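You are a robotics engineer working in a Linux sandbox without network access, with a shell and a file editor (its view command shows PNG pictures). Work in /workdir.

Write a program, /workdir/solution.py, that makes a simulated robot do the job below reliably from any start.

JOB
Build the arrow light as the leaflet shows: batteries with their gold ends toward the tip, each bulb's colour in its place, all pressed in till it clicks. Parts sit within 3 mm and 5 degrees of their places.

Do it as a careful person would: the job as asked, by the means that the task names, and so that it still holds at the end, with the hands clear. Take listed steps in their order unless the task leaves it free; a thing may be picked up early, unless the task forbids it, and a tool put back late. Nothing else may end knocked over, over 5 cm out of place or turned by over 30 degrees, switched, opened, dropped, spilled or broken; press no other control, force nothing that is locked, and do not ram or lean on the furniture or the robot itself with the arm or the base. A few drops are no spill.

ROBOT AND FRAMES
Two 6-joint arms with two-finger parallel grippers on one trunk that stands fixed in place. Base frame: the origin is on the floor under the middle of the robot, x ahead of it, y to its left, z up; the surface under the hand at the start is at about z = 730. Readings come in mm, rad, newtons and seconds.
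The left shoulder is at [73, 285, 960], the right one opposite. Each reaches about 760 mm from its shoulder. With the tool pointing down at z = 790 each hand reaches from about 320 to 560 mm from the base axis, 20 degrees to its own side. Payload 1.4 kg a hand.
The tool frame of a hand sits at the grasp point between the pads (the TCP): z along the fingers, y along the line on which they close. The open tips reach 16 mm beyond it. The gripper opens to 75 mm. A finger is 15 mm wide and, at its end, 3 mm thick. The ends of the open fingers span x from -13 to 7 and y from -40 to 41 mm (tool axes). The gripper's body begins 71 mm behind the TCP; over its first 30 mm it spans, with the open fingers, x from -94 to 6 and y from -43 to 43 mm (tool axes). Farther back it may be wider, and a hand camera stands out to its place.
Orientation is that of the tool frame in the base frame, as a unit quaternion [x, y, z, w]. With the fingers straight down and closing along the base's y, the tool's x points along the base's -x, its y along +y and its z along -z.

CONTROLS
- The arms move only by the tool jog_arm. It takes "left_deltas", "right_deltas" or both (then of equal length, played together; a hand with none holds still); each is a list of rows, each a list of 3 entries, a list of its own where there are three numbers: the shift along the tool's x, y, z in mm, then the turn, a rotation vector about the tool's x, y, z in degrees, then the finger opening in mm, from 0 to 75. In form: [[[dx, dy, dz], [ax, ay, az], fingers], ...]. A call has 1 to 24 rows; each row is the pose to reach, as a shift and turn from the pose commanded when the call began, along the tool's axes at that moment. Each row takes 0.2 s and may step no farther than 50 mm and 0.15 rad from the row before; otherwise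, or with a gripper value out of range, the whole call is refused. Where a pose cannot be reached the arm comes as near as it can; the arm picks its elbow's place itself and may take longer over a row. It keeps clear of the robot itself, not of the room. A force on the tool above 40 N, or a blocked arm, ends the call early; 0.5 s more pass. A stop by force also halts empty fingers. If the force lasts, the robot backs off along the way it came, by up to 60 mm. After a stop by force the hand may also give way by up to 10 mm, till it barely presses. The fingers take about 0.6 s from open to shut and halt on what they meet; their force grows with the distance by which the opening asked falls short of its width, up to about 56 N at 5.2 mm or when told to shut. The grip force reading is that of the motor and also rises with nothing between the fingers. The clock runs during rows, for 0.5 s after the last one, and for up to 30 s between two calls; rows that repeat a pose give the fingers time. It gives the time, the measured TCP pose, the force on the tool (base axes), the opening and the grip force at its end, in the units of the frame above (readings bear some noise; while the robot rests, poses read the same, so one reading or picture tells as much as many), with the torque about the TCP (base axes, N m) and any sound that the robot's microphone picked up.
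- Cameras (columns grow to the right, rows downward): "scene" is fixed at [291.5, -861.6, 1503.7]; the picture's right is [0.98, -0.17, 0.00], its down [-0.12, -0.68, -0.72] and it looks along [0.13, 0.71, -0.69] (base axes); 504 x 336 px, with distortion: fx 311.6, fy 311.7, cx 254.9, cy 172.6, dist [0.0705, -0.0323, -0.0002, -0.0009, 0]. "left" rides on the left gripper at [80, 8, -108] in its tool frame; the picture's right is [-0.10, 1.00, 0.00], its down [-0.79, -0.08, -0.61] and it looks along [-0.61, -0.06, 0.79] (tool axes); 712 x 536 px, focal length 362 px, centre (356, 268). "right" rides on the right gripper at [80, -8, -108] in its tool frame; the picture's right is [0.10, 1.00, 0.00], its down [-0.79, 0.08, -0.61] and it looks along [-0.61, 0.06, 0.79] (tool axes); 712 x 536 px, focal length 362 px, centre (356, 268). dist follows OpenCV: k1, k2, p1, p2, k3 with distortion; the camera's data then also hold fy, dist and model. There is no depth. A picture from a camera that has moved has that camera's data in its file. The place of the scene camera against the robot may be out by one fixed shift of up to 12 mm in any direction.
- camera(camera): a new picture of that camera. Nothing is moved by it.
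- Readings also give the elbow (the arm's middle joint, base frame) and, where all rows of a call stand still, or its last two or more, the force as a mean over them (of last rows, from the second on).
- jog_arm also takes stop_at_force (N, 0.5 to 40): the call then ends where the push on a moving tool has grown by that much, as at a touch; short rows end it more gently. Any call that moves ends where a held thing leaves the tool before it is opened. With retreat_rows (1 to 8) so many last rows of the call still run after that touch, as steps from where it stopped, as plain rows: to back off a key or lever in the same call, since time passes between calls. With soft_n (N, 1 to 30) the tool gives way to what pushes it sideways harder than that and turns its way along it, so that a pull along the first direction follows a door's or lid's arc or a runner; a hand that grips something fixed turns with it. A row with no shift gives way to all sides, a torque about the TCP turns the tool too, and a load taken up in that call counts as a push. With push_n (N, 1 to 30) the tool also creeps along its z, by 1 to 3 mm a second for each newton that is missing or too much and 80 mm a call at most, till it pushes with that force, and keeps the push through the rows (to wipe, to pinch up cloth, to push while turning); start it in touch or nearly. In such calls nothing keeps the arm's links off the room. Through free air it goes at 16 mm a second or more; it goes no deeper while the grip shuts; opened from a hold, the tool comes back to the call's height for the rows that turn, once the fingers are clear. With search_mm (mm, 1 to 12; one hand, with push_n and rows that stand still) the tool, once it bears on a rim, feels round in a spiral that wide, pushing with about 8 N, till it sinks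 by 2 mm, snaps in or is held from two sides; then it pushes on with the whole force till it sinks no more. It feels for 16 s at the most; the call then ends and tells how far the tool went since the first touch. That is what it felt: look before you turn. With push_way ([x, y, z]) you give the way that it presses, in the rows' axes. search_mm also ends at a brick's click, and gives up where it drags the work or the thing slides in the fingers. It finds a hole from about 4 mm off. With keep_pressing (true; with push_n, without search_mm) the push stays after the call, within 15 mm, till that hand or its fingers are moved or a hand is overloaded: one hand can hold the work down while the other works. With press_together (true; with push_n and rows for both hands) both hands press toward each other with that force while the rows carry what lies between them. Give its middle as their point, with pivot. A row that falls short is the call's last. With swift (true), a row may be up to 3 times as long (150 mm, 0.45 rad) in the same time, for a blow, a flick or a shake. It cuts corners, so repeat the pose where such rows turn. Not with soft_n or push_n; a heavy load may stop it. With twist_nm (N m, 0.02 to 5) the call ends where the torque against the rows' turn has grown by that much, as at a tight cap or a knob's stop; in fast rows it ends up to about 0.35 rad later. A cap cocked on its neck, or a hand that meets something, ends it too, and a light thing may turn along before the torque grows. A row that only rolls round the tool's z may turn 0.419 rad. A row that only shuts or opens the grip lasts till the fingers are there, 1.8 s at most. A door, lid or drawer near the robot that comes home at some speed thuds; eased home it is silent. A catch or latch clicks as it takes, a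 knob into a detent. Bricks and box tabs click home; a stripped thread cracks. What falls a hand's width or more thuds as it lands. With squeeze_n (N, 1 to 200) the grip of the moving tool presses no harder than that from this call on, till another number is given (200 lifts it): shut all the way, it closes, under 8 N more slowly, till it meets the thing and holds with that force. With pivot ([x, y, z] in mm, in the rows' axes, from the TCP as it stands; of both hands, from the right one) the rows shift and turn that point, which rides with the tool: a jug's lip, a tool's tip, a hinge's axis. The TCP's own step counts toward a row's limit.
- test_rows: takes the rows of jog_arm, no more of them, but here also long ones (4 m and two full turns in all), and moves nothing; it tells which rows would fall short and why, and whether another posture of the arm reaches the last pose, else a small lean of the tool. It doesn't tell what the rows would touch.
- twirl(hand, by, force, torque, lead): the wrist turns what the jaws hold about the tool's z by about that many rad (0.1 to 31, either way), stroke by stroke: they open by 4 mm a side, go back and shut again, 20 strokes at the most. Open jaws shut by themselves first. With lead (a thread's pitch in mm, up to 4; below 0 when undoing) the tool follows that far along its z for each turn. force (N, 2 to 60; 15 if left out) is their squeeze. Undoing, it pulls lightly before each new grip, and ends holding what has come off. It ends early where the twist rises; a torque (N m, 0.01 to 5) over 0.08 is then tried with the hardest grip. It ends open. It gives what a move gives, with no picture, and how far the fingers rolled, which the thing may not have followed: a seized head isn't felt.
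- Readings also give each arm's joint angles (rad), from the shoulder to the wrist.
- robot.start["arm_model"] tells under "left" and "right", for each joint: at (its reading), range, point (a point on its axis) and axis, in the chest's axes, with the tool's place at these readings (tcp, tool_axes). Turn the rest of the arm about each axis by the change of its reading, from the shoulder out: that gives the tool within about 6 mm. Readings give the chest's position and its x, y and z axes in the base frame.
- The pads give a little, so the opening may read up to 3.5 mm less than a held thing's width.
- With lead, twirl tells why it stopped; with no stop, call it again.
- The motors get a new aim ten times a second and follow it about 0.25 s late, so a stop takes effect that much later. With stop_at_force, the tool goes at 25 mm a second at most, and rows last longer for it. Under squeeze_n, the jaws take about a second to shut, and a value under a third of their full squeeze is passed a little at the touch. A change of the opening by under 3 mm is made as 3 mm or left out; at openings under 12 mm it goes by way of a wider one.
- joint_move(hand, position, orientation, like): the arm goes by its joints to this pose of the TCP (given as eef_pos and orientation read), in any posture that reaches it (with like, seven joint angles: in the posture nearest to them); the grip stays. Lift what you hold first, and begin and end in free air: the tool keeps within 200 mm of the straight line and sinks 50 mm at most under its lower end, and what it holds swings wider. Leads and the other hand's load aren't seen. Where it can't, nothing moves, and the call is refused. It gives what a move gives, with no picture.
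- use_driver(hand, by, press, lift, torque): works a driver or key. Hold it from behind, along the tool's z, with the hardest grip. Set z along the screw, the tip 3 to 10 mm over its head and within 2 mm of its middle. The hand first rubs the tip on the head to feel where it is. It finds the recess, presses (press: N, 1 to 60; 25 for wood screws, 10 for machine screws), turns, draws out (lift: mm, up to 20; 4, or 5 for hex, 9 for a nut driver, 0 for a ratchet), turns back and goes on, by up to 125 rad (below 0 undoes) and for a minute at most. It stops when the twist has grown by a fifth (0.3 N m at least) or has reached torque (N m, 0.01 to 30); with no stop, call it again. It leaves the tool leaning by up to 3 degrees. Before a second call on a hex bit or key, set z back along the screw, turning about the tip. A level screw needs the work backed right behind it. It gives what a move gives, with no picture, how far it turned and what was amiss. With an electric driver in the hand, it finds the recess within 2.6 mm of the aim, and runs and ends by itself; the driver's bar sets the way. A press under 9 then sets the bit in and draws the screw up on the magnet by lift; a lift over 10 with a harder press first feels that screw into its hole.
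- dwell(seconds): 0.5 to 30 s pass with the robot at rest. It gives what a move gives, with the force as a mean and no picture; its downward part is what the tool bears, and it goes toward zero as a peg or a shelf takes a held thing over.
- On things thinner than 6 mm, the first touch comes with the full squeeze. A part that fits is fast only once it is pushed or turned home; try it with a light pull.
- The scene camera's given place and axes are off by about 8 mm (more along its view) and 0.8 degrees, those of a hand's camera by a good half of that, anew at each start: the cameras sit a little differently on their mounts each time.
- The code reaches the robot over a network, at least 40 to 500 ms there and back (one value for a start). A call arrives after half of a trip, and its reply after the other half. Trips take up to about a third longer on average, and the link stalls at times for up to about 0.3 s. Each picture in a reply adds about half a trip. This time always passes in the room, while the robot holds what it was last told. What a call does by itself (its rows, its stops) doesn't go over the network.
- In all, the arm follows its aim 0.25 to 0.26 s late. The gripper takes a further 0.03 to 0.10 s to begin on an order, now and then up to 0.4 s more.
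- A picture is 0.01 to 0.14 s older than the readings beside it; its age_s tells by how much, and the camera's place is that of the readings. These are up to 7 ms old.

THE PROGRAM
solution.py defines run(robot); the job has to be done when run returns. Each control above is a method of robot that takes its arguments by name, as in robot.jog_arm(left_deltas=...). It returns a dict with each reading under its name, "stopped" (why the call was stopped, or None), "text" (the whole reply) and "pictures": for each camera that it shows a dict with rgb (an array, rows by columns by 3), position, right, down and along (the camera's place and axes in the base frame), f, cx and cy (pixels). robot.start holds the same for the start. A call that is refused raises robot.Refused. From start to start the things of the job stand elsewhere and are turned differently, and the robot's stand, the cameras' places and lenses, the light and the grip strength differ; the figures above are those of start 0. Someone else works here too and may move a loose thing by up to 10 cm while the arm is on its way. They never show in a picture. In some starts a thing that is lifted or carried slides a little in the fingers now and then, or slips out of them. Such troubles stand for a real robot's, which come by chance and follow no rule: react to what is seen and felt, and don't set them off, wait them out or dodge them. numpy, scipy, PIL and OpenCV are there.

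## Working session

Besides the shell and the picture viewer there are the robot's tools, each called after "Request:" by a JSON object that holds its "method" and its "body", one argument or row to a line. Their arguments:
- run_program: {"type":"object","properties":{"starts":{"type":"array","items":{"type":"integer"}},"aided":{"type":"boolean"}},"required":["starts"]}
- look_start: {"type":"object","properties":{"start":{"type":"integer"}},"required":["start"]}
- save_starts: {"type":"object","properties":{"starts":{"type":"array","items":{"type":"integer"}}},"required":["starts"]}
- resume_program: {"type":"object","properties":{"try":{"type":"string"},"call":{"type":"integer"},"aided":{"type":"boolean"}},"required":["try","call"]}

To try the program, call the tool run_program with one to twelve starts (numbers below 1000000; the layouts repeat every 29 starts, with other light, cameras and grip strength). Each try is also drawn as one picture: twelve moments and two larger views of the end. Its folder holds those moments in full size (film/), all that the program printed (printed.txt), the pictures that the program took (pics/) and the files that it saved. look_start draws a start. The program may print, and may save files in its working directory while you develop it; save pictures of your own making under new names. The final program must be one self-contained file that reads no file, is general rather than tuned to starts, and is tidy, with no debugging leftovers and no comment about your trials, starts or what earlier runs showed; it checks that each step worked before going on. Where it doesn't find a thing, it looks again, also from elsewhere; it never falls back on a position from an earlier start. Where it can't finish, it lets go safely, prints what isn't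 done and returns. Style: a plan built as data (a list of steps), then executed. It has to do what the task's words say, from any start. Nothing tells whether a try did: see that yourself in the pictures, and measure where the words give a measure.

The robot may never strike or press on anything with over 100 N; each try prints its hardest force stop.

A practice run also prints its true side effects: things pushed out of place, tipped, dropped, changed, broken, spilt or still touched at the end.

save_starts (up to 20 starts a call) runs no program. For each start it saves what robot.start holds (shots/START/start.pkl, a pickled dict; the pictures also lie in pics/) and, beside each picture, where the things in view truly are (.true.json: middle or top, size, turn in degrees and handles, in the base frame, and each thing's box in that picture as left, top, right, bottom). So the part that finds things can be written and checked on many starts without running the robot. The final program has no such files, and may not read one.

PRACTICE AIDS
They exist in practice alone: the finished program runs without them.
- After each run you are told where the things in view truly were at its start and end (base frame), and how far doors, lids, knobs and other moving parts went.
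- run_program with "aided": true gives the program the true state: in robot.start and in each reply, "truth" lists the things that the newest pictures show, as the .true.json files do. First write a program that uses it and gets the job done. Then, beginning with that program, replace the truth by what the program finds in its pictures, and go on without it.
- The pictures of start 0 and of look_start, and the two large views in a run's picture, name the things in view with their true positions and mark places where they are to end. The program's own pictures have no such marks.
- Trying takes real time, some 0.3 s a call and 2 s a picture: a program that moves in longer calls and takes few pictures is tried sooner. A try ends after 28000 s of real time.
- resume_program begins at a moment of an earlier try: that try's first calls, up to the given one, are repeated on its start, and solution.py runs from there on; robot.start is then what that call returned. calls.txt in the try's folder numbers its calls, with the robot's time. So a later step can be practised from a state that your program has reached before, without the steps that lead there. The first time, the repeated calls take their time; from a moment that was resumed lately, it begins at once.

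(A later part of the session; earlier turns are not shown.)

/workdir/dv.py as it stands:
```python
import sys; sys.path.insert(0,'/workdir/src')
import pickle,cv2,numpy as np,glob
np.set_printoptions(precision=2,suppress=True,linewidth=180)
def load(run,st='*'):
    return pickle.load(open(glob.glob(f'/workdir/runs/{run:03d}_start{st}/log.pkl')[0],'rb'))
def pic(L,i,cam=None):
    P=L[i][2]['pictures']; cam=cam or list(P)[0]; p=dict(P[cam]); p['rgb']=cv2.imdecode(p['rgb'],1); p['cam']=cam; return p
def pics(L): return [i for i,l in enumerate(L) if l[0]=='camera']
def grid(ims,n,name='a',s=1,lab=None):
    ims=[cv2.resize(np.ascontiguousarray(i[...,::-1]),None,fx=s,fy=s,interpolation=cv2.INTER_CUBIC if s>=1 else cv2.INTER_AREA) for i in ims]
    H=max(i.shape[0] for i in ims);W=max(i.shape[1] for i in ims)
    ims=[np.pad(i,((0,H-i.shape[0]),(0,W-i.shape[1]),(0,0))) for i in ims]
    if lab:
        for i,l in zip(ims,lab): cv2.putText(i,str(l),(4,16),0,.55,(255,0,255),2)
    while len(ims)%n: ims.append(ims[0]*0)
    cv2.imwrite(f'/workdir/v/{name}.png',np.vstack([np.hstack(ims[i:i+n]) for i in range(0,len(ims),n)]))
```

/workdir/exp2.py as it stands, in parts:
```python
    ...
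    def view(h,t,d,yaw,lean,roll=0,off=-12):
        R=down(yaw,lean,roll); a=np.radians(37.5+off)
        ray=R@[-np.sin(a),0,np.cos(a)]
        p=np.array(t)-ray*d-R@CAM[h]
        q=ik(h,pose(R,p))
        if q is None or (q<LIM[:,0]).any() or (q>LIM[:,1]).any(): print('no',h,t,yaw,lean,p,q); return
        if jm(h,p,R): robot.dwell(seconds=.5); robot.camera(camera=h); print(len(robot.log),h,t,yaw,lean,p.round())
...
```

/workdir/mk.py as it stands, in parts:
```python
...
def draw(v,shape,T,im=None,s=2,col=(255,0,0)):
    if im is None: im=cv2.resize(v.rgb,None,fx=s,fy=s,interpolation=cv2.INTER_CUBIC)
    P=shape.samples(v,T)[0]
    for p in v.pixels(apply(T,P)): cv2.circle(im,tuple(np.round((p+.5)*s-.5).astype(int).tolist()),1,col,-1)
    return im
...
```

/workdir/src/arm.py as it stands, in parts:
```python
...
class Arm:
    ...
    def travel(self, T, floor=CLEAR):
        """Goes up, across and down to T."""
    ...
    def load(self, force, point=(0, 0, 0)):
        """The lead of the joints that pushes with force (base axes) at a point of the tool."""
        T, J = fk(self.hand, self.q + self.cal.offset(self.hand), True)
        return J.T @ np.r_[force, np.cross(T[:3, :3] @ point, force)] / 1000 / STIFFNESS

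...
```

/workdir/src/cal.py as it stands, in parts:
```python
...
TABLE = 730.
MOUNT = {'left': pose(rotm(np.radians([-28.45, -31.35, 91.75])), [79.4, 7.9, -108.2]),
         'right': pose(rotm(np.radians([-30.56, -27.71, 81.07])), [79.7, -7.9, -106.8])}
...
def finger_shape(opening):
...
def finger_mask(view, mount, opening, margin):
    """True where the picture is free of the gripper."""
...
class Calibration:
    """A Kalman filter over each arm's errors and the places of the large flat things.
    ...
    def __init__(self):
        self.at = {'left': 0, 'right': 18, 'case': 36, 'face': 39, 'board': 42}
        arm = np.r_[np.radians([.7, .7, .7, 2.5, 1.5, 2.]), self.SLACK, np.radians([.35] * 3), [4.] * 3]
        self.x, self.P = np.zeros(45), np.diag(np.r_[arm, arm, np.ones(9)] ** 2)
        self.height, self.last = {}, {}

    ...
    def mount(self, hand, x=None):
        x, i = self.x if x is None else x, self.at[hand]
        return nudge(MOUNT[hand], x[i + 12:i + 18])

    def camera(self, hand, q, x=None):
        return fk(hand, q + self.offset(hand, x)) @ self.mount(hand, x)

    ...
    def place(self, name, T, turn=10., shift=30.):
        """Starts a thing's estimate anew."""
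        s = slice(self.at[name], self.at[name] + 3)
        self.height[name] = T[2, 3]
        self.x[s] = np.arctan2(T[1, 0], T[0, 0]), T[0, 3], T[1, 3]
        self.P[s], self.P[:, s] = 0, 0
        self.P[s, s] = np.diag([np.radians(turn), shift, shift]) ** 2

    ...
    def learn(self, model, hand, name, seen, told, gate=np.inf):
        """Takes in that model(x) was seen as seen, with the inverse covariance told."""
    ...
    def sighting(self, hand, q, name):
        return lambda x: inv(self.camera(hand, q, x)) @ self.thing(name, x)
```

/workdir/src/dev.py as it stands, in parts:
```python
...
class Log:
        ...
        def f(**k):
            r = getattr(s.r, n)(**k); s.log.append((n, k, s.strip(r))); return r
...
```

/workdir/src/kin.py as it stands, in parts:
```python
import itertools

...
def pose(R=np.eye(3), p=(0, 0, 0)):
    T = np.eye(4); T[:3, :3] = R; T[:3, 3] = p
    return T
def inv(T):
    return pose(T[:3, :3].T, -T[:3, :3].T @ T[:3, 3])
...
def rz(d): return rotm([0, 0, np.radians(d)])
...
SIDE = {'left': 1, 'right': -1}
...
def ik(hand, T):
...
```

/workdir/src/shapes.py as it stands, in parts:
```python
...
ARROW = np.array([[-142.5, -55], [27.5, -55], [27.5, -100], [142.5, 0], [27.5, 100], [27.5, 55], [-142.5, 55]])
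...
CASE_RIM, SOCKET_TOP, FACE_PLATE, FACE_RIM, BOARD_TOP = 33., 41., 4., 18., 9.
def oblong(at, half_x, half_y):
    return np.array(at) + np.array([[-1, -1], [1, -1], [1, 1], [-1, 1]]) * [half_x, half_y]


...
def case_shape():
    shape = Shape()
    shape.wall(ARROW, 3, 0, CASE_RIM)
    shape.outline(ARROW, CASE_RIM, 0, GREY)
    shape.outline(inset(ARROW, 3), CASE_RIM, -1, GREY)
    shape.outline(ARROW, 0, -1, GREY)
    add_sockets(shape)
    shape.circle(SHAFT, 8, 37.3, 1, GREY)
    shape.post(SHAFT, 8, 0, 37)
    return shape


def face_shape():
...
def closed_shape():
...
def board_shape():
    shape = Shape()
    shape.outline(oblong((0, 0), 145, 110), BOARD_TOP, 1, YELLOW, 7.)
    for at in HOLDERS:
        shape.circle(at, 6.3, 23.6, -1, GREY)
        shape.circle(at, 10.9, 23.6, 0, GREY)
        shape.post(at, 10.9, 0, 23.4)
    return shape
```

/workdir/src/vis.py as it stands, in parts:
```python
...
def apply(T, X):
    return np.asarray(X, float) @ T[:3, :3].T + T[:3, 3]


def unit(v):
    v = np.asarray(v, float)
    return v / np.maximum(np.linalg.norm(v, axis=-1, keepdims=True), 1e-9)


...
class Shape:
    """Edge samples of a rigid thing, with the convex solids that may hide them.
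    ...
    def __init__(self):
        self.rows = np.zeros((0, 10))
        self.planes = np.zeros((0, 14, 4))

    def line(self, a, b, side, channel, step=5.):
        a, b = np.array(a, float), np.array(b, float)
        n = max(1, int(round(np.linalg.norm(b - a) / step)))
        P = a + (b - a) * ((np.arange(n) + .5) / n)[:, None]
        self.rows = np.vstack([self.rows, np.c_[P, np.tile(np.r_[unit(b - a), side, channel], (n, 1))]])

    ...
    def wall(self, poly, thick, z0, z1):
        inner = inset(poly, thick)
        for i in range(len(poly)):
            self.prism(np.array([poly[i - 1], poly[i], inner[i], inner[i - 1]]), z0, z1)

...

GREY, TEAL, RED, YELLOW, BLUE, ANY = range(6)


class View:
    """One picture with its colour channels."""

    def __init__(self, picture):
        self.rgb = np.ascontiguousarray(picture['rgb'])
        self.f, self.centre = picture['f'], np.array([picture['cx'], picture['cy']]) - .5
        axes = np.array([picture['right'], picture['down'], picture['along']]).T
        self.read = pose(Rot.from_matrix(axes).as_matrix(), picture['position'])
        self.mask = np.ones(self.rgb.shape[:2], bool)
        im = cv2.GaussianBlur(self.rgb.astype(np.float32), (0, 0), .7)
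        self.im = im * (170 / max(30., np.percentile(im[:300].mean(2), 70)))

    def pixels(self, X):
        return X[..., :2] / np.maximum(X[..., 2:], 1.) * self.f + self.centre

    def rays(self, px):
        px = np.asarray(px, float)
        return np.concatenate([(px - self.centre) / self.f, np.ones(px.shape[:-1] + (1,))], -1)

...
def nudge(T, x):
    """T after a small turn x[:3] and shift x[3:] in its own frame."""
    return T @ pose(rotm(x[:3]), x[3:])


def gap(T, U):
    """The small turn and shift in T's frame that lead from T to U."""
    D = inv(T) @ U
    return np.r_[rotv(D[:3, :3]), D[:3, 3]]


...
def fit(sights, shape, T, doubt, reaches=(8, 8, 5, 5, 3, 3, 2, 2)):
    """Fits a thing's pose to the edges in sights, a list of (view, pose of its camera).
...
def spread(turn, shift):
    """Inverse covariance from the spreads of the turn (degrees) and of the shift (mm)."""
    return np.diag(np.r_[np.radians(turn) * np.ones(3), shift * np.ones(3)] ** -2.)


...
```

View /workdir/v/a.png

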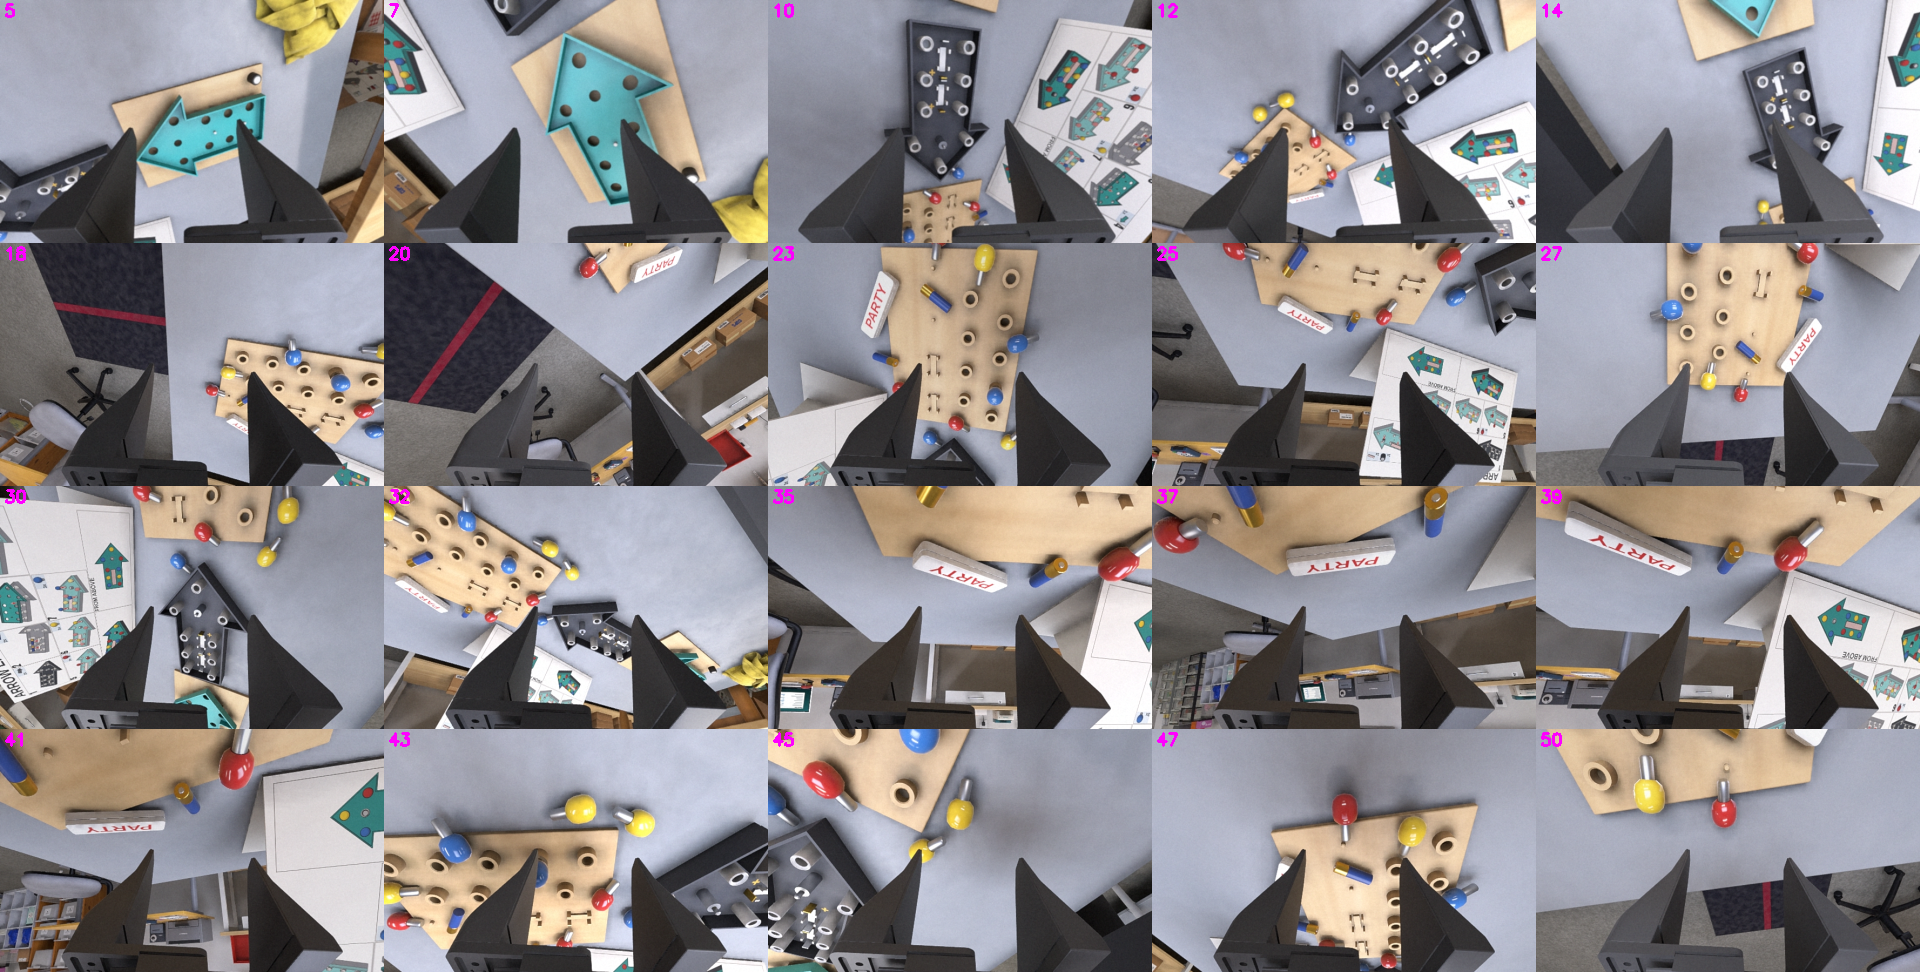

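```bash
cd /workdir && python3 - <<'E'
s=open('src/vis.py').read()
a=s.index('    def __init__(self, picture):');b=s.index('    def pixels(self, X):')
s=s[:a]+'''    def __init__(self, picture, white):
        self.f, self.centre = picture['f'], np.array([picture['cx'], picture['cy']]) - .5
        self.mask = np.ones(picture['rgb'].shape[:2], bool)
        self.im = cv2.GaussianBlur(picture['rgb'].astype(np.float32), (0, 0), .7) * np.float32(170 / white)
        self.camera, self.tool, self.classes = np.eye(4), np.eye(4), None

    def colour(self, name):
        """Where the picture shows that colour."""
        if self.classes is None:
            h, s, v = cv2.cvtColor(self.im, cv2.COLOR_RGB2HSV).transpose(2, 0, 1)
            self.classes = {name: ((h - h0) % 360 <= (h1 - h0) % 360) & (s >= s0) & (s <= s1) & (v >= v0) & (v <= v1)
                            for name, (h0, h1, s0, s1, v0, v1) in COLOURS.items()}
        return self.classes[name] & self.mask

    def sees(self, X):
        """The pixels of points of the base frame."""
        return self.pixels(apply(inv(self.camera), X))

    def on_level(self, px, z):
        """Where the pixels' rays meet the level z."""
        way = self.rays(px) @ self.camera[:3, :3].T
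        return self.camera[:3, 3] + way * (z - self.camera[2, 3]) / np.minimum(way[..., 2:], -1e-3)

'''+s[b:]
s=s.replace('''    """One picture with its colour channels."""''','''    """One picture, balanced so that the table is a middle grey."""''')
s=s.replace('''GREY, TEAL, RED, YELLOW, BLUE, ANY = range(6)
''','''GREY, TEAL, RED, YELLOW, BLUE, ANY = range(6)
COLOURS = {  # ranges of hue, saturation and value
    'red': (340, 15, .5, 1, 40, 999), 'yellow': (46, 68, .6, 1, 50, 999), 'blue': (195, 222, .45, 1, 40, 999),
    'navy': (222, 250, .35, 1, 25, 999), 'gold': (25, 46, .68, 1, 40, 999), 'teal': (150, 192, .3, 1, 30, 999),
    'wood': (25, 50, .18, .62, 90, 999), 'dark': (0, 359.99, 0, .45, 0, 95), 'white': (0, 359.99, 0, .2, 185, 999)}
''')
open('src/vis.py','w').write(s)
E
cat > src/see.py <<'E'
# ---------------------------------------------------------------- finding the large things

LARGE = {  # shape, height of its underside, outline, height and colour of that outline
    'case': (case_shape(), TABLE, ARROW, 22, 'dark'),
    'face': (face_shape(), TABLE + 21, ARROW, 12, 'teal'),
    'board': (board_shape(), TABLE, oblong((0, 0), 145, 110), 9, 'wood')}
CLOSED = closed_shape()
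GRID = np.stack(np.meshgrid(np.arange(0, 960, 5.), np.arange(-860, 860, 5.), indexing='ij'), -1)


def table_colour(pictures):
    """The commonest plain, light colour in the upper part of the pictures."""
    px = np.vstack([p['rgb'][:300:6, ::6].reshape(-1, 3) for p in pictures]).astype(float) + 1
    px = px[(px[:, 2] > .97 * px[:, 0]) & (px[:, 2] < 1.35 * px[:, 0]) & (px[:, 2] < 1.3 * px[:, 1])]
    return np.median(px[px[:, 1] > .6 * np.percentile(px[:, 1], 80)], axis=0)


def from_above(view, image, z):
    """The image laid on the level z over GRID; zero where it shows nothing."""
    X = apply(inv(view.camera), np.dstack([GRID, np.full(GRID.shape[:2], z)]))
    px = np.where((X[..., 2:] > 60) & (X[..., 2:] < 750), view.pixels(X), -9).astype(np.float32)
    return cv2.remap((image * view.mask).astype(np.float32), px[..., 0], px[..., 1], cv2.INTER_LINEAR)


def outline_matches(view, outline, z, colour, count=3):
    """The turns and places at which the outline best covers that colour."""
    seen = from_above(view, view.colour(colour) * 2. - 1, z)
    found = []
    for yaw in range(0, 360, 6):
        inside = np.zeros((81, 81), np.uint8)
        corners = outline @ rz(yaw)[:2, :2].T / 5 + 40
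        cv2.fillPoly(inside, [np.round(corners[:, ::-1] * 16).astype(np.int32)], 1, shift=4)
        template = (2.5 * inside - 1.5 * cv2.dilate(inside, np.ones((9, 9), np.uint8))) / inside.sum()
        score = cv2.filter2D(seen, -1, template.astype(np.float32), borderType=cv2.BORDER_CONSTANT)
        found.append((score.max(), yaw, GRID[np.unravel_index(score.argmax(), score.shape)]))
    best = []
    for score, yaw, at in sorted(found, key=lambda f: -f[0]):
        if score > .5 and all(abs((yaw - b[0] + 180) % 360 - 180) > 25 for b in best):
            best.append((yaw, at))
    return best[:count]
E
cat > t2.py <<'E'
exec(open('mk.py').read())
import time
def qof(r,h):
    return ik(h,pose(Rot.from_quat(r[h+'_orientation']).as_matrix(),r[h+'_eef_pos']))
for st in (0,2,7,10,12,17,23,26):
    L=load(9,st);I=pics(L)[:12];cal=Calibration();tr={t['name']:t for l in L for t in l[2].get('truth',[])[::-1]}
    TN={'case':'arrow light case','face':'teal arrow face','board':'bulb board'}
    for h in SIDE:
        J=[i for i in I if L[i][1]['camera']==h];P=[pic(L,i) for i in J];w=table_colour(P)
        v=View(dict(P[0],rgb=np.percentile([p['rgb'] for p in P],80,axis=0)),w);o=L[J[0]][2][h+'_gripper_width']
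        t=time.time();best=None
        for dx,dy in itertools.product((-5,0,5),repeat=2):
            r=fit([(v,np.eye(4))],finger_shape(o),inv(nudge(MOUNT[h],np.r_[0,0,0,dx,dy,0])),spread(.2,6),(10,10,7,5,3,3,2,2))
            if best is None or r[2]>best[2]: best=r
        cal.learn(lambda x:inv(cal.mount(h,x)),h,None,best[0],best[3])
        print(st,h,w,'fingers',round(best[1],2),gap(MOUNT[h],cal.mount(h))*[57,57,57,1,1,1])
        for i,p in zip(J,P):
            v=View(p,w);q=qof(L[i][2],h);cal.travel(h,q);v.camera=cal.camera(h,q);v.mask=finger_mask(v,cal.mount(h),o,4);out=''
            for name,(shape,z,ol,zo,col) in LARGE.items():
                rs=[fit([(v,v.camera)],shape,pose(rz(yaw),[*at,z]),spread(4,20),(14,14,10,10,7,5,3,3,2,2)) for yaw,at in outline_matches(v,ol,z+zo,col)]
                if rs:
                    T,sh,n,H=max(rs,key=lambda r:r[1]*r[2]);t=tr.get(TN[name])
                    out+=f' | {name} {sh:.2f} {n} '+(f"{np.round(T[:2,3]-t['centre'][:2])} {(np.degrees(np.arctan2(T[1,0],T[0,0]))-t['yaw']+180)%360-180:.0f}" if t else '')
                    if sh>.7 and n>120:
                        S=inv(v.camera)@T
                        if name not in cal.height or not cal.learn(cal.sighting(h,q,name),h,name,S,H,30):
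                            out+=' NEW';T[2,3]=z;cal.place(name,T);cal.learn(cal.sighting(h,q,name),h,name,S,H)
                        v.camera=cal.camera(h,q)
            print('  ',i,out)
        print('   off',np.degrees(cal.x[cal.at[h]:cal.at[h]+6]))
E
time python3 t2.py
```

```text
Traceback (most recent call last):
  File "/workdir/t2.py", line 10, in <module>
    v=View(dict(P[0],rgb=np.percentile([p['rgb'] for p in P],80,axis=0)),w);o=L[J[0]][2][h+'_gripper_width']
                                                                              ~~~~~~~~~~^^^^^^^^^^^^^^^^^^^^
KeyError: 'left_gripper_width'

real	0m0.690s
user	0m0.734s
sys	0m0.095s
```

```bash
cd /workdir && cat > t0.py <<'E'
exec(open('mk.py').read())
def tool(r,h): return pose(Rot.from_quat(r[h+'_orientation']).as_matrix(),r[h+'_eef_pos'])
def cam(p): return pose(Rot.from_matrix(np.array([p['right'],p['down'],p['along']]).T).as_matrix(),p['position'])
for st in (0,2,7):
    L=load(9,st);I=pics(L);print(list(L[I[0]][2]),L[I[0]][2]['text'][:300], {k:v for k,v in pic(L,I[0]).items() if k!='rgb'}) if st==0 else 0
    for h in SIDE:
        G=inv(tool(L[0][2],h))@cam(L[0][2]['pictures'][h]);print(st,h,gap(MOUNT[h],G)*[57,57,57,1,1,1],L[0][2]['pictures'][h]['f'])
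        print(np.abs([gap(G,inv(tool(L[i-1][2],h))@cam(pic(L,i)))*[57,57,57,1,1,1] for i in I if L[i][1]['camera']==h and L[i-1][0]=='jog_arm']).max(0))
E
python3 t0.py
```

```text
['stopped', 'text', 'taken', 'truth', 'pictures'] taken {'position': array([ 246.9,  335.1, 1088.5]), 'right': array([0.22, 0.93, 0.31]), 'down': array([ 0.74, -0.36,  0.57]), 'along': array([ 0.64,  0.1 , -0.76]), 'f': 361.8, 'cx': 356.0, 'cy': 268.0, 'age_s': 0.065, 'cam': 'left'}
0 left [ 0.03  0.1   0.07  0.46 -0.57 -0.61] 361.8
[0.13 0.49 0.48 1.15 1.38 0.86]
0 right [ 0.11  0.02  0.09  0.85 -0.09 -0.17] 361.8
[0.21 0.21 0.47 1.38 1.12 1.64]
2 left [-0.05 -0.15  0.06 -0.69  0.34  0.26] 361.8
[0.18 0.13 0.23 2.15 0.76 0.75]
2 right [-0.06 -0.14 -0.05 -0.27  0.44 -0.01] 361.8
[0.17 0.19 0.26 1.05 1.27 0.69]
7 left [-0.01  0.    0.08  0.87  0.68 -0.22] 361.8
[0.14 0.13 0.22 1.76 1.78 1.16]
7 right [-0.11  0.05  0.07  0.76  0.16  0.58] 361.8
[0.23 0.19 0.18 1.64 0.8  0.8 ]
```

```bash
cd /workdir && cat > t0.py <<'E'
exec(open('mk.py').read())
def tool(r,h): return pose(Rot.from_quat(r[h+'_orientation']).as_matrix(),r[h+'_eef_pos'])
def cam(p): return pose(Rot.from_matrix(np.array([p['right'],p['down'],p['along']]).T).as_matrix(),p['position'])
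for st in (1,5):
    L=load(7,st);I=pics(L);print(L[I[0]][2]['pictures']['left']['right'].tolist(),L[I[0]-1][2]['left_orientation'],L[I[0]-1][2]['left_eef_pos'])
    for h,k in (('left',0),('right',37)):
        print('start',gap(MOUNT[h],inv(tool(L[0][2],h))@cam(L[0][2]['pictures'][h]))*[57,57,57,1,1,1])
        for i in I[k:k+10]:
            print(st,h,gap(MOUNT[h],inv(tool(L[i-1][2],h))@cam(pic(L,i)))*[57,57,57,1,1,1],L[i-1][2][h+'_eef_pos'],pic(L,i)['position'])
E
python3 t0.py
```

```text
[0.0822, 0.9962, 0.0281] [-0.008, 1.0, 0.015, -0.01] [299.0, 223.0, 847.8]
start [-0.03  0.02 -0.07 -0.9   0.58 -0.2 ]
1 left [-0.08 -0.03  0.03 -0.87  0.27 -0.4 ] [299.0, 223.0, 847.8] [221.6 225.5 958.2]
1 left [-0.1  -0.02 -0.02 -0.76  0.38 -0.14] [298.7, 222.8, 847.9] [221.8 226.3 958.3]
1 left [ 0.02  0.01  0.01 -1.07  0.56 -0.23] [299.4, 222.5, 847.6] [221.9 225.9 957.7]
1 left [-0.05  0.08 -0.07 -1.13  0.43 -0.26] [299.2, 222.5, 847.6] [221.8 226.  957.8]
1 left [-0.04  0.04 -0.02 -1.08  0.43 -0.26] [299.2, 222.8, 847.6] [221.8 226.2 957.8]
1 left [-0.04  0.04 -0.04 -1.18  0.44 -0.25] [299.1, 222.9, 847.6] [221.7 226.2 957.8]
1 left [-0.05  0.01 -0.03 -1.07  0.51 -0.2 ] [299.0, 222.8, 847.6] [221.7 226.2 957.8]
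1 left [-0.11  0.1  -0.03 -0.39  0.53  1.23] [387.8, 133.0, 873.8] [309.5 227.3 926. ]
1 left [-0.05  0.09 -0.   -1.74 -0.27 -0.04] [452.8, 210.7, 858.9] [349.6 134.1 898.5]
1 left [ 0.1  -0.05 -0.05  1.01  0.51 -0.13] [458.8, 16.9, 908.6] [ 446.5   97.2 1015.9]
start [-0.   -0.05 -0.03 -0.4   0.55  0.57]
1 right [ 0.05  0.1  -0.03 -0.61  0.33  0.29] [302.0, -219.3, 857.0] [ 221.4 -229.2  962.6]
1 right [ 0.01  0.03 -0.02 -0.83  0.44  0.4 ] [301.6, -219.4, 856.2] [ 221.6 -229.5  962.1]
1 right [-0.09 -0.01  0.03 -0.71  0.18  0.4 ] [301.6, -219.7, 856.1] [ 221.6 -229.7  962. ]
1 right [-0.05 -0.04  0.07 -0.61  0.25  0.33] [301.5, -219.9, 855.9] [ 221.5 -229.8  961.9]
1 right [-0.01  0.01 -0.   -0.72  0.32  0.39] [301.1, -219.5, 855.7] [ 221.2 -229.5  961.7]
1 right [ 0.02  0.05 -0.07 -0.8   0.55  0.44] [300.9, -219.8, 855.5] [ 221.2 -229.7  961.6]
1 right [ 0.05  0.03 -0.04 -0.51  0.59  0.6 ] [300.8, -220.0, 855.4] [ 221.2 -229.6  961.4]
1 right [ 0.    0.01 -0.05  0.12 -1.06 -0.89] [516.9, -20.0, 857.2] [ 538.8 -103.1  960.5]
1 right [ 0.09 -0.06  0.03  0.24 -0.03  0.52] [423.7, -264.5, 901.3] [ 343.6 -184.1  970.6]
1 right [ 0.02  0.12 -0.04 -1.25 -0.32 -0.77] [488.2, -21.0, 866.5] [ 417.6 -102.9  946.1]
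[0.0819, 0.9965, 0.021] [-0.008, 1.0, 0.011, -0.013] [297.6, 222.9, 847.8]
start [ 0.04 -0.05  0.03 -0.31  0.78  0.43]
5 left [ 0.03  0.04  0.06 -0.22  0.33  0.19] [297.6, 222.9, 847.8] [221.3 226.9 958.2]
5 left [ 0.03 -0.01  0.12  0.02  0.48  0.17] [298.2, 222.6, 847.2] [221.6 227.2 957.4]
5 left [0.11 0.   0.11 0.03 0.62 0.14] [297.9, 222.6, 847.2] [221.4 227.2 957.5]
5 left [ 0.04  0.07  0.06 -0.19  0.54  0.08] [297.8, 222.2, 847.2] [221.2 226.9 957.5]
5 left [ 0.09  0.04  0.05 -0.12  0.62  0.14] [297.7, 222.6, 847.2] [221.2 227.2 957.5]
5 left [ 0.03  0.01  0.11 -0.04  0.48  0.16] [297.7, 222.2, 847.3] [221.1 226.9 957.5]
5 left [ 0.09  0.03  0.03 -0.23  0.49  0.17] [297.7, 222.8, 847.4] [221.1 227.3 957.6]
5 left [-0.   -0.07 -0.04  0.82  0.37  0.46] [335.9, 152.1, 876.2] [261.  250.8 927.2]
5 left [-0.04  0.04  0.07 -0.99  0.09  0.63] [458.2, 214.9, 855.5] [356.3 138.1 895.8]
5 left [ 0.07  0.02 -0.06  0.13  0.24  0.24] [398.2, 28.6, 893.1] [321.9  60.8 998.7]
start [-0.    0.01  0.08  0.07  0.61 -0.04]
5 right [ 0.07 -0.02  0.12 -0.07  1.04  0.12] [300.4, -218.7, 856.9] [ 221.1 -228.7  963.7]
5 right [ 0.09  0.03  0.04 -0.19  1.06  0.13] [300.3, -218.6, 856.7] [ 221.  -228.4  963.5]
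5 right [-0.   -0.02  0.06 -0.02  0.87  0.19] [300.1, -218.5, 856.5] [ 220.9 -228.3  963.3]
5 right [ 0.05  0.03  0.01 -0.13  0.63  0.38] [300.2, -218.5, 856.4] [ 220.9 -228.1  962.9]
5 right [ 0.09 -0.01  0.05  0.03  0.63  0.38] [300.0, -218.4, 856.3] [ 220.7 -228.   962.8]
5 right [ 0.12 -0.01  0.03  0.02  0.77  0.36] [299.8, -218.4, 856.1] [ 220.6 -228.   962.7]
5 right [ 0.07 -0.07  0.04  0.17  0.6  -0.08] [299.7, -218.6, 855.7] [ 220.3 -228.1  962.7]
5 right [ 0.12 -0.04  0.11 -0.13 -0.13 -0.17] [298.9, -58.6, 876.9] [ 212.4 -141.4  936.3]
5 right [-0.02 -0.01 -0.02  0.83  0.17 -0.12] [459.9, -337.2, 911.7] [ 432.7 -261.5 1018.4]
5 right [-0.04 -0.15  0.08  0.03  0.2   0.06] [376.1, -43.5, 859.4] [ 284.  -109.8  929.6]
```

```bash
cd /workdir && python3 - <<'E'
s=open('mk.py').read()
s+='''
def tool_of(r,h): return pose(Rot.from_quat(r[h+'_orientation']).as_matrix(),r[h+'_eef_pos'])
def cam_of(p): return pose(Rot.from_matrix(np.array([p['right'],p['down'],p['along']]).T).as_matrix(),p['position'])
def qpic(L,i):
    h=L[i][1]['camera'];G=inv(tool_of(L[0][2],h))@cam_of(L[0][2]['pictures'][h]);return ik(h,cam_of(L[i][2]['pictures'][h])@inv(G))
'''
s=s.replace("im=cv2.resize(v.rgb,","im=cv2.resize(np.clip(v.im,0,255).astype(np.uint8),")
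open('mk.py','w').write(s)
s=open('t2.py').read()
s=s.replace("o=L[J[0]][2][h+'_gripper_width']","o=L[J[0]-1][2][h+'_gripper_width']").replace("q=qof(L[i][2],h)","q=qpic(L,i)")
open('t2.py','w').write(s)
E
time python3 t2.py
```

```text
0 left [173. 181. 200.] fingers 1.0 [-0.03 -0.09 -0.17 -2.26 -0.24 -6.8 ]
   5  | case 0.18 124 [183. 763.] -152 | face 0.91 315 [ -0. -12.] -4 NEW
   7  | case 0.03 9 [340. 487.] -149 | face 0.92 337 [-4.  4.] -4
   10  | case 0.44 188 [-12.   5.] -2 | face 0.90 265 [-9. -2.] -1
   12  | case 0.94 634 [-19.  -5.] -1 NEW | face 0.99 306 [-8. -3.] -1 | board 0.86 214 [-16.   4.] -0 NEW
   14  | case 0.14 64 [-392.  205.] -144 | face 0.97 395 [-11.   4.] -0
   off [ 0.11 -0.07  0.55  2.43  1.22  2.91]
0 right [171. 174. 190.] fingers 1.0 [ 0.02  0.01  0.04 -0.36  0.49 -1.35]
   18  | case 0.21 143 [ 106. -725.] -62 | face 0.13 35 [  80. -875.] -106 | board 0.29 124 [ 68. -69.] -96
   20  | case 0.25 123 [ 381. -731.] -24 | face 0.04 11 [  60. -977.] 22 | board 0.89 241 [ 23. -33.] -5
   23  | board 0.94 220 [-24.   8.] -1
   25  | case 0.24 109 [ 491. -548.] 82 | face 0.17 43 [ 246. -264.] -69 | board 0.62 51 [-24.  -2.] -2
   27  | board 0.34 114 [-33.  -5.] -3
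   30  | case 0.95 590 [-26.   2.] -1 NEW
   32  | case 0.98 677 [-30.  -5.] -1 | face 0.42 76 [-67. -63.] 96 | board 0.47 99 [-24.  -6.] -2
   off [ 0.11  0.3   1.13  5.33  0.78 -3.81]
2 left [200. 199. 211.] fingers 1.0 [ 0.08 -0.01  0.12 -2.18 -2.91 -3.23]
   5  | case 0.28 142 [-15.  19.] 9 | face 0.99 458 [-7.  2.] -1 NEW
   7  | case 0.24 140 [485. 200.] -9 | face 0.93 473 [ 8. -1.] -0
   10  | case 0.97 604 [ 7. -4.] -1 NEW | face 0.24 47 [ 286. -491.] 18
   12  | case 0.97 621 [ 6. -6.] -2 | face 0.21 49 [ 252. -391.] -128 | board 0.88 241 [-2.  4.] -1 NEW
   14  | case 0.18 77 [-381.  128.] -5 | face 0.14 34 [  25. -433.] 12
   off [-0.01  0.12 -0.16 -1.84  0.05 -0.38]
2 right [189. 193. 209.] fingers 0.99 [ 0.04 -0.12 -0.35 -2.17  1.28 -1.23]
   18  | case 0.20 128 [ -17. -667.] 175 | face 0.15 30 [  68. -636.] 131 | board 0.93 339 [-10.  12.] 0
   20  | case 0.18 112 [  32. -681.] 86 | face 0.09 15 [  146. -1141.] -157
   23  | board 0.89 310 [ 6. -0.] -0
   25  | case 0.14 75 [ 312. -621.] 86 | face 0.19 56 [ 373. -429.] 124 | board 0.87 61 [6. 3.] -0
   27  | case 0.07 16 [ 219. -522.] 41 | face 0.02 4 [ 216. -843.] 45 | board 0.92 301 [11. -0.] -1
   30  | case 0.29 192 [  3. -18.] -3 | face 0.25 57 [ 239. -267.] -20
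   32  | case 0.29 169 [  3. -12.] -7 | face 0.21 61 [ 234. -422.] 179 | board 0.91 297 [-0. -1.] -1
   off [ 0.79 -0.32 -0.41 -1.03  2.1   0.62]
7 left [183. 185. 202.] fingers 1.0 [ 0.01 -0.07  0.05 -4.21  3.31  3.11]
   5  | case 0.46 216 [-38.   0.] -2 | face 0.99 527 [-13.  -2.] -1 NEW
   7  | case 0.43 116 [-75.  86.] -90 | face 0.97 306 [16.  1.] -0
   10  | case 0.38 157 [17. -6.] 3 | face 0.18 44 [ 314. -533.] -151 | board 0.48 138 [10. -3.] 178
   12  | case 0.31 79 [  26. -493.] 28 | face 0.24 49 [ 270. -505.] -122 | board 0.90 334 [ 9. -3.] -1 NEW
   14  | case 0.18 65 [-401.   27.] 179 | face 0.13 25 [  80. -561.] 25
   off [-0.02 -0.14 -0.29 -3.01  0.57  0.31]
7 right [185. 178. 189.] fingers 0.98 [ 0.04 -0.08  0.09 -5.09 -0.11 10.35]
   18  | case 0.26 180 [ -85. -677.] 89 | face 0.09 28 [  127. -1110.] -106 | board 0.50 120 [ 14. -19.] 3
   20  | case 0.18 108 [  16. -766.] -1 | face 0.11 14 [  134. -1251.] -154
   23  | case 0.28 31 [ 180. -226.] 134 | face 0.08 10 [ 151. -568.] 131 | board 0.86 296 [15. -3.] -1
   25  | case 0.16 93 [ 293. -694.] 111 | face 0.16 31 [ 347. -475.] 106 | board 0.83 146 [-1. -3.] -3
   27  | case 0.21 80 [ -33. -671.] -96 | face 0.02 3 [ 179. -958.] 50
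   30  | case 0.30 184 [ -1. -26.] -10 | face 0.10 18 [ 202. -328.] 135 | board 0.91 240 [-2. -2.] -2
   32  | case 0.36 160 [  5. -18.] -7 | face 0.08 13 [ 181. -612.] -115 | board 0.89 352 [ -5. -11.] -2
   off [-2.03  0.44 -0.21  2.13 -1.97 -1.42]
10 left [77. 82. 90.] fingers 0.99 [ 0.07  0.02  0.02  1.73 -3.29  4.67]
   5  | case 0.12 74 [ 71. 758.] -84 | face 0.83 310 [-11.   5.] 1 NEW
   7  | case 0.04 9 [271. 508.] 135 | face 0.98 343 [14.  2.] 1
   10  | case 0.41 286 [15.  2.] 3 | face 0.91 201 [19.  3.] -1
   12  | case 0.83 547 [13.  3.] 0 NEW | face 0.95 180 [14.  4.] 0 | board 0.76 74 [18. 12.] 0
   14  | case 0.19 93 [-422.  261.] 1 | face 0.92 317 [19.  8.] 0
   off [ 0.05 -0.15 -0.71 -2.36  1.29 -1.2 ]
10 right [180. 184. 197.] fingers 1.0 [-0.03  0.05  0.26  0.12  2.07  3.73]
   18  | case 0.20 137 [ -39. -749.] 0 | face 0.11 26 [  17. -513.] 135 | board 0.39 129 [ 12. -14.] -4
   20  | case 0.11 75 [ 274. -735.] -92 | face 0.07 10 [   58. -1015.] -149 | board 0.28 90 [ 11. -30.] -5
   23  | case 0.13 25 [101. -23.] 135 | board 0.15 31 [12. 28.] 162
   25  | case 0.24 159 [79. -6.] 137 | face 0.14 34 [ 343. -232.] 132 | board 0.29 106 [23.  1.] 179
   27  | case 0.17 32 [ 125. -412.] 57 | face 0.11 21 [ 153. -719.] 58 | board 0.54 201 [ 14. -13.] -1
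   30  | case 0.27 184 [22. 19.] -1 | face 0.54 144 [86. 74.] 140
   32  | case 0.18 122 [ 64. 159.] -45 | face 0.64 117 [109.  53.] 137 | board 0.61 57 [35. 53.] 88
   off [0. 0. 0. 0. 0. 0.]
12 left [173. 176. 192.] fingers 0.99 [ 0.05  0.07 -0.1   5.1  -1.99  3.67]
   5  | case 0.22 85 [ 7. 78.] 177 | face 0.96 486 [11. -1.] -1 NEW
   7  | case 0.00 1 [266. 332.] 132 | face 0.90 388 [-6.  3.] -1
   10  | case 0.94 609 [-11.  -4.] -1 NEW | face 0.24 54 [ 218. -461.] -148
   12  | case 0.37 233 [-12. -15.] 1 | face 0.19 33 [ 238. -425.] -75 | board 0.71 134 [-20.  -1.] -1 NEW
   14  | case 0.15 62 [-424.  129.] 0 | face 0.00 1 [-330. -316.] -44
   off [ 0.07  0.21  0.17  2.65  0.72 -0.83]
12 right [172. 175. 191.] fingers 0.97 [-0.01 -0.07  0.13 -7.65 -1.03 -6.66]
   18  | case 0.26 177 [ -45. -746.] 1 | face 0.14 37 [  56. -673.] 134 | board 0.57 120 [-19.  -3.] -179
   20  | case 0.25 164 [  -7. -737.] 2 | face 0.12 35 [  125. -1121.] 31
   23  | board 0.90 371 [-3. -9.] 2
   25  | case 0.24 151 [ 401. -631.] -178 | face 0.12 42 [ 305. -394.] -59 | board 0.77 69 [ 0. 11.] 1
   27  | case 0.23 108 [ 426. -515.] -2 | face 0.01 1 [ 213. -872.] 58 | board 0.87 227 [ 2. 14.] 1
   30  | case 0.43 295 [ 1. -7.] 2 | face 0.34 55 [ 224. -169.] -3
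   32  | case 0.29 180 [-10.  -7.] -6 | face 0.13 38 [-32. -98.] 6 | board 0.92 346 [ 5. 11.] 2
   off [ 0.83 -0.6   0.07 -1.61 -1.54  0.72]
17 left [177. 179. 193.] fingers 0.99 [  0.08   0.07   0.15   2.55  -2.68 -10.31]
   5  | case 0.18 122 [154. 741.] -166 | face 0.98 446 [6. 1.] 1 NEW
   7  | case 0.24 140 [558. 190.] -79 | face 1.00 487 [-4.  1.] 1
   10  | case 1.00 637 [-4.  1.] -0 NEW | face 0.11 31 [ 221. -398.] -155
   12  | case 1.00 473 [-6. -2.] -0 | face 0.16 31 [  -6. -678.] 34 | board 0.88 234 [-7.  7.] -0 NEW
   14  | case 0.97 560 [-2.  5.] -0 | face 0.28 61 [-44.  14.] -135
   off [ 0.03  0.12  0.04  1.07  1.04 -1.98]
17 right [185. 197. 218.] fingers 1.0 [0.01 0.06 0.1  2.43 1.54 6.15]
   18  | case 0.22 145 [  16. -670.] 97 | face 0.13 36 [  118. -1032.] 62 | board 0.90 316 [-8.  3.] -0
   20  | case 0.21 101 [ 116. -737.] -86 | face 0.06 17 [  134. -1107.] 38
   23  | case 0.14 29 [-102. -168.] 143 | face 0.08 19 [ 184. -467.] 131 | board 0.91 349 [5. 8.] 1
   25  | case 0.12 73 [ 413. -641.] -7 | face 0.14 47 [ 339. -411.] -46 | board 0.93 67 [ 4. 12.] 1
   27  | face 0.10 16 [ 195. -855.] 62 | board 0.92 244 [ 5. 11.] 0
   30  | case 0.31 157 [-4.  7.] 4 | face 0.14 39 [ 272. -184.] 148
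   32  | case 0.23 145 [-51. -18.] 133 | face 0.23 49 [ -17. -107.] 15 | board 0.91 308 [1. 8.] 1
   off [ 1.54 -0.33 -0.37 -1.19  0.82 -0.2 ]
23 left [178. 185. 201.] fingers 0.98 [0.03 0.11 0.27 2.71 3.05 2.38]
   5  | case 0.24 67 [-27. -13.] -103 | face 0.98 508 [11.  6.] 3 NEW
   7  | case 0.07 19 [300. 311.] -159 | face 0.98 384 [-16.   5.] 2
   10  | case 0.98 653 [-11.  -2.] -0 NEW | face 0.17 29 [ 228. -502.] -143
   12  | case 0.98 626 [-14.  -2.] -0 | face 0.10 24 [ -54. -693.] 17 | board 0.82 117 [-11.   6.] 0
   14  | case 0.99 596 [-9.  5.] -0
   off [ 0.04  0.17  0.42  2.29  1.05 -3.01]
23 right [159. 170. 187.] fingers 0.99 [-0.02  0.02  0.21 -2.47 -0.29 -4.1 ]
   18  | case 0.26 142 [  91. -836.] 29 | face 0.15 33 [  59. -703.] 119 | board 0.93 310 [ 19. -10.] -0 NEW
   20  | case 0.25 115 [ 424. -786.] 64 | face 0.06 15 [   55. -1130.] 17
   23  | board 0.93 383 [-14.   7.] -0
   25  | case 0.37 230 [ 439. -276.] -105 | face 0.18 43 [ 268. -444.] -78 | board 0.96 134 [-13.   0.] 0
   27  | board 0.90 283 [-18.  -1.] 0
   30  | case 0.33 167 [86. 30.] -40 | face 0.08 19 [ 149. -290.] 128 | board 0.99 156 [-16.   5.] 0
   32  | case 0.45 254 [-40. -32.] 4 | face 0.07 22 [ -96. -262.] 131 | board 0.92 371 [-20.   0.] -0
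   off [-0.07  0.02  0.4   4.06 -0.38 -1.04]
26 left [182. 183. 193.] fingers 0.99 [ 0.03 -0.01 -0.2   2.98 -3.46 -2.3 ]
   5  | case 0.21 144 [ 99. 761.] 92 | face 1.00 435 [8. 8.] 0 NEW
   7  | case 0.05 14 [263. 358.] 131 | face 0.93 451 [-5. -1.] 0
   10  | case 0.96 651 [-8. -5.] -1 NEW | face 0.30 49 [ 283. -488.] -120
   12  | case 0.94 627 [-11.  -7.] -1 | face 0.14 31 [ -19. -669.] 34 | board 0.89 195 [-17.   4.] -1 NEW
   14  | case 0.17 76 [-427.  162.] -2 | face 0.54 120 [-49.   5.] -141
   off [-0.02  0.21  0.06  1.75 -0.63 -1.31]
26 right [175. 182. 196.] fingers 1.0 [-0.01  0.   -0.18  2.34  2.32 -4.46]
   18  | case 0.29 188 [ -40. -763.] -2 | face 0.06 18 [ 100. -976.] -106 | board 0.88 304 [ 7. -2.] -1
   20  | case 0.19 104 [ 400. -756.] -3 | face 0.06 13 [   61. -1066.] 33
   23  | board 0.83 300 [-4.  7.] 0
   25  | case 0.30 204 [ 472. -260.] 2 | face 0.17 55 [ 295. -380.] -73 | board 0.29 105 [-7.  8.] 178
   27  | board 0.87 296 [-6.  1.] -0
   30  | case 0.33 229 [-10.  -5.] -5 | face 0.11 16 [ 246. -154.] -51
   32  | case 0.35 206 [-17.  -8.] -4 | face 0.20 44 [ -44. -104.] 4 | board 0.50 170 [-17.  -1.] -3
   off [ 0.72 -0.37  0.28  1.64  0.84 -0.45]
real	1m32.767s
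user	1m32.044s
sys	0m0.338s
```

```bash
cd /workdir && python3 - <<'E'
s=open('src/see.py').read()
a=s.index('def outline_matches')
s=s[:a]+'''def outline_matches(view, outline, z, colour):
    """The turns and places at which the outline best covers that colour."""
    same, other = from_above(view, view.colour(colour), z), from_above(view, ~view.colour(colour), z)
    if same.sum() < 300:
        return []
    i, j = np.nonzero(cv2.blur(same, (15, 15)) > min(.3, cv2.blur(same, (15, 15)).max() / 2))
    crop = np.s_[max(i.min() - 20, 0):i.max() + 20, max(j.min() - 20, 0):j.max() + 20]
    found = []
    for yaw in range(0, 360, 6):
        inside = np.zeros((81, 81), np.float32)
        corners = outline @ rz(yaw)[:2, :2].T / 5 + 40
        cv2.fillPoly(inside, [np.round(corners[:, ::-1] * 16).astype(np.int32)], 1, shift=4)
        around = cv2.dilate(inside, np.ones((9, 9), np.uint8)) - inside
        score = sum(cv2.filter2D(image[crop], -1, kernel / inside.sum(), borderType=cv2.BORDER_CONSTANT)
                    for image, kernel in ((same, inside - 1.5 * around), (other, -.4 * inside)))
        found.append((score.max(), yaw, GRID[crop][np.unravel_index(score.argmax(), score.shape)]))
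    best = []
    for score, yaw, at in sorted(found, key=lambda f: -f[0]):
        if score > .2 and all(abs((yaw - b[0] + 180) % 360 - 180) > 25 for b in best):
            best.append((yaw, at))
    return best[:3]


def coarse(view, colour):
    """The view with nothing but that colour's patches, their holes filled."""
    patches = cv2.morphologyEx(view.colour(colour).astype(np.uint8), cv2.MORPH_CLOSE, np.ones((5, 5), np.uint8))
    cv2.drawContours(patches, cv2.findContours(patches, cv2.RETR_EXTERNAL, cv2.CHAIN_APPROX_SIMPLE)[0], -1, 1, -1)
    plain = copy.copy(view)
    plain.im = cv2.GaussianBlur(np.dstack([patches * np.float32(170)] * 3), (0, 0), 1.5)
    plain.mask = cv2.erode(view.mask.astype(np.uint8), np.ones((13, 13), np.uint8)) > 0
    return plain


def find_large(view, name, doubt):
    """Searches the view for a large thing; gives what fit gives, or None."""
    shape, z, outline, height, colour = LARGE[name]
    plain, found = coarse(view, colour), []
    for yaw, at in outline_matches(view, outline, z + .7 * height, colour):
        T = fit([(plain, view.camera)], Slab(outline, height), pose(rz(yaw), [*at, z]), doubt, (30, 30, 20, 20, 12, 8, 5, 5))[0]
        found.append(fit([(view, view.camera)], shape, T, doubt, (8, 6, 5, 4, 3, 3, 2, 2)))
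    return max(found, key=lambda f: f[1] * f[2], default=None)
'''
s=s.replace("ARROW, 22,","ARROW, CASE_RIM,").replace("ARROW, 12,","ARROW, FACE_RIM,").replace("110), 9,","110), BOARD_TOP,")
open('src/see.py','w').write(s)
s=open('src/vis.py').read()
a=s.index('GREY, TEAL, RED')
s=s[:a]+'''class Slab:
    """The silhouette of an upright slab with that outline."""

    def __init__(self, outline, height):
        self.outline, self.height = outline, height

    def samples(self, view, T):
        shape, eye = Shape(), inv(T)[:3, 3]
        shape.wall(self.outline, 3, 0, self.height)
        for a, b in zip(self.outline, np.roll(self.outline, -1, 0)):
            inward = np.cross([0, 0, 1], unit([*(b - a), 0]))
            z = self.height * ((eye[:2] - a) @ inward[:2] > 0)
            shape.line((*a, z), (*b, z), inward, GREY, 8.)
        return shape.samples(view, T)


'''+s[a:]
open('src/vis.py','w').write(s)
s=open('src/kin.py').read().replace('import itertools','import copy\nimport itertools');open('src/kin.py','w').write(s)
s=open('src/cal.py').read().replace("np.radians([.35] * 3), [4.] * 3]","np.radians([.35] * 3), 3.5, 3.5, 6.]");open('src/cal.py','w').write(s)
s=open('t2.py').read()
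a=s.index("                rs=[fit");b=s.index("                    if sh>.7")
s=s[:a]+'''                r=find_large(v,name,spread([4,4,10],[30,30,15]))
                if r:
                    T,sh,n,H=r;t=tr.get(TN[name])
                    out+=f' {name[0]}{sh:.2f}/{n}'
'''+s[b:]
s=s.replace("print('  ',i,out)","O+=out+' |'").replace("print(st,h,w,'fingers',round(best[1],2),gap(MOUNT[h],cal.mount(h))*[57,57,57,1,1,1])","O=f'{st}{h[0]}'").replace("print('   off',np.degrees(cal.x[cal.at[h]:cal.at[h]+6]))","print(O)")
open('t2.py','w').write(s)
E
time python3 t2.py; cat > t0.py <<'E'
exec(open('mk.py').read())
PAL={'red':(255,0,0),'yellow':(255,255,0),'blue':(0,160,255),'navy':(0,0,200),'gold':(255,128,0),'teal':(0,200,160),'wood':(160,130,90),'dark':(0,0,0),'white':(255,255,255)}
ims=[]
for st,k in ((10,7),(10,2),(17,9),(7,11),(2,16),(26,8)):
    L=load(9,st);I=pics(L);h=L[I[k]][1]['camera'];w=table_colour([pic(L,i) for i in I[:12] if L[i][1]['camera']==h]);v=View(pic(L,I[k]),w)
    o=np.full(v.im.shape,110,np.uint8)
    for c in PAL: o[v.colour(c)]=PAL[c]
    ims+=[np.clip(v.im,0,255).astype(np.uint8)[:400],o[:400]]
grid(ims,4,'a',.66)
E
python3 t0.py
```

```text
0l c0.25/173 f0.54/174 | f0.92/337 NEW | c0.24/110 f0.90/265 | c0.95/636 NEW f0.47/154 b0.86/215 NEW | c0.16/80 f0.97/394 |
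0r c0.25/159 b0.32/126 | c0.23/84 b0.89/241 | b0.94/220 | c0.29/117 b0.37/84 | b0.96/302 | c0.42/263 | c0.47/325 f0.91/105 b0.94/190 |
2l c0.96/455 NEW f0.54/242 | c0.31/207 f0.94/474 NEW | c0.97/603 | c0.92/592 b0.88/243 NEW | c0.18/71 |
2r c0.18/114 b0.92/337 | c0.20/134 | b0.89/310 | c0.17/61 b0.87/61 | b0.92/301 | c0.40/238 | c0.90/477 b0.91/297 |
7l c0.96/463 NEW f0.99/530 NEW | f0.58/184 b0.45/122 | c0.53/227 b0.90/144 NEW | c0.51/46 b0.89/335 | c0.23/73 b0.86/38 |
7r c0.21/113 b0.89/196 | c0.23/147 | b0.86/296 | c0.12/66 b0.83/146 | c0.21/54 b0.88/161 | c0.89/488 b0.90/239 | b0.89/353 |
10l c0.17/89 f0.51/179 | f0.51/180 | c0.86/605 NEW f0.90/200 NEW | c0.83/547 f0.95/180 b0.39/91 | c0.13/60 f0.92/317 |
10r c0.18/122 b0.41/147 | c0.15/70 b0.87/274 NEW | c0.24/39 b0.71/161 | c0.86/540 NEW b0.76/133 | b0.85/292 | c0.30/185 f0.70/140 NEW | c0.23/79 f0.89/125 NEW b0.76/154 |
12l c0.96/191 NEW f0.96/487 NEW | c0.34/130 f0.90/388 b0.37/122 | c0.94/611 b0.86/37 | c0.95/617 b0.74/138 NEW | c0.18/53 |
12r c0.26/172 b0.90/323 | c0.26/177 | b0.90/371 | c0.18/105 b0.77/69 | b0.87/227 | b0.95/106 | b0.92/345 |
17l c0.15/89 f0.52/227 | f1.00/487 NEW | c1.00/637 NEW | c1.00/473 b0.88/238 NEW | c0.17/75 |
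17r c0.23/153 b0.90/316 | c0.25/142 | b0.91/350 | c0.15/74 b0.93/67 | c0.28/59 b0.92/244 | c0.42/220 | b0.92/310 |
23l c0.38/93 f0.95/488 NEW | f0.60/231 b0.36/120 | c0.98/653 NEW | c0.98/626 b0.81/115 | c0.18/71 |
23r c0.31/199 b0.92/309 NEW | c0.27/133 | b0.93/384 | c0.31/121 b0.95/133 | b0.90/283 | c0.38/246 b0.99/156 | c0.16/42 b0.92/371 |
26l c0.97/231 NEW f0.52/225 | c0.34/143 f0.93/451 NEW | c0.96/652 | b0.31/52 | c0.17/77 |
26r c0.32/130 b0.89/305 NEW | c0.28/126 b0.57/51 | b0.83/300 | c0.23/97 b0.66/55 | b0.87/296 | | c0.95/559 b0.87/288 |
real	1m9.034s
user	1m8.749s
sys	0m0.508s
```

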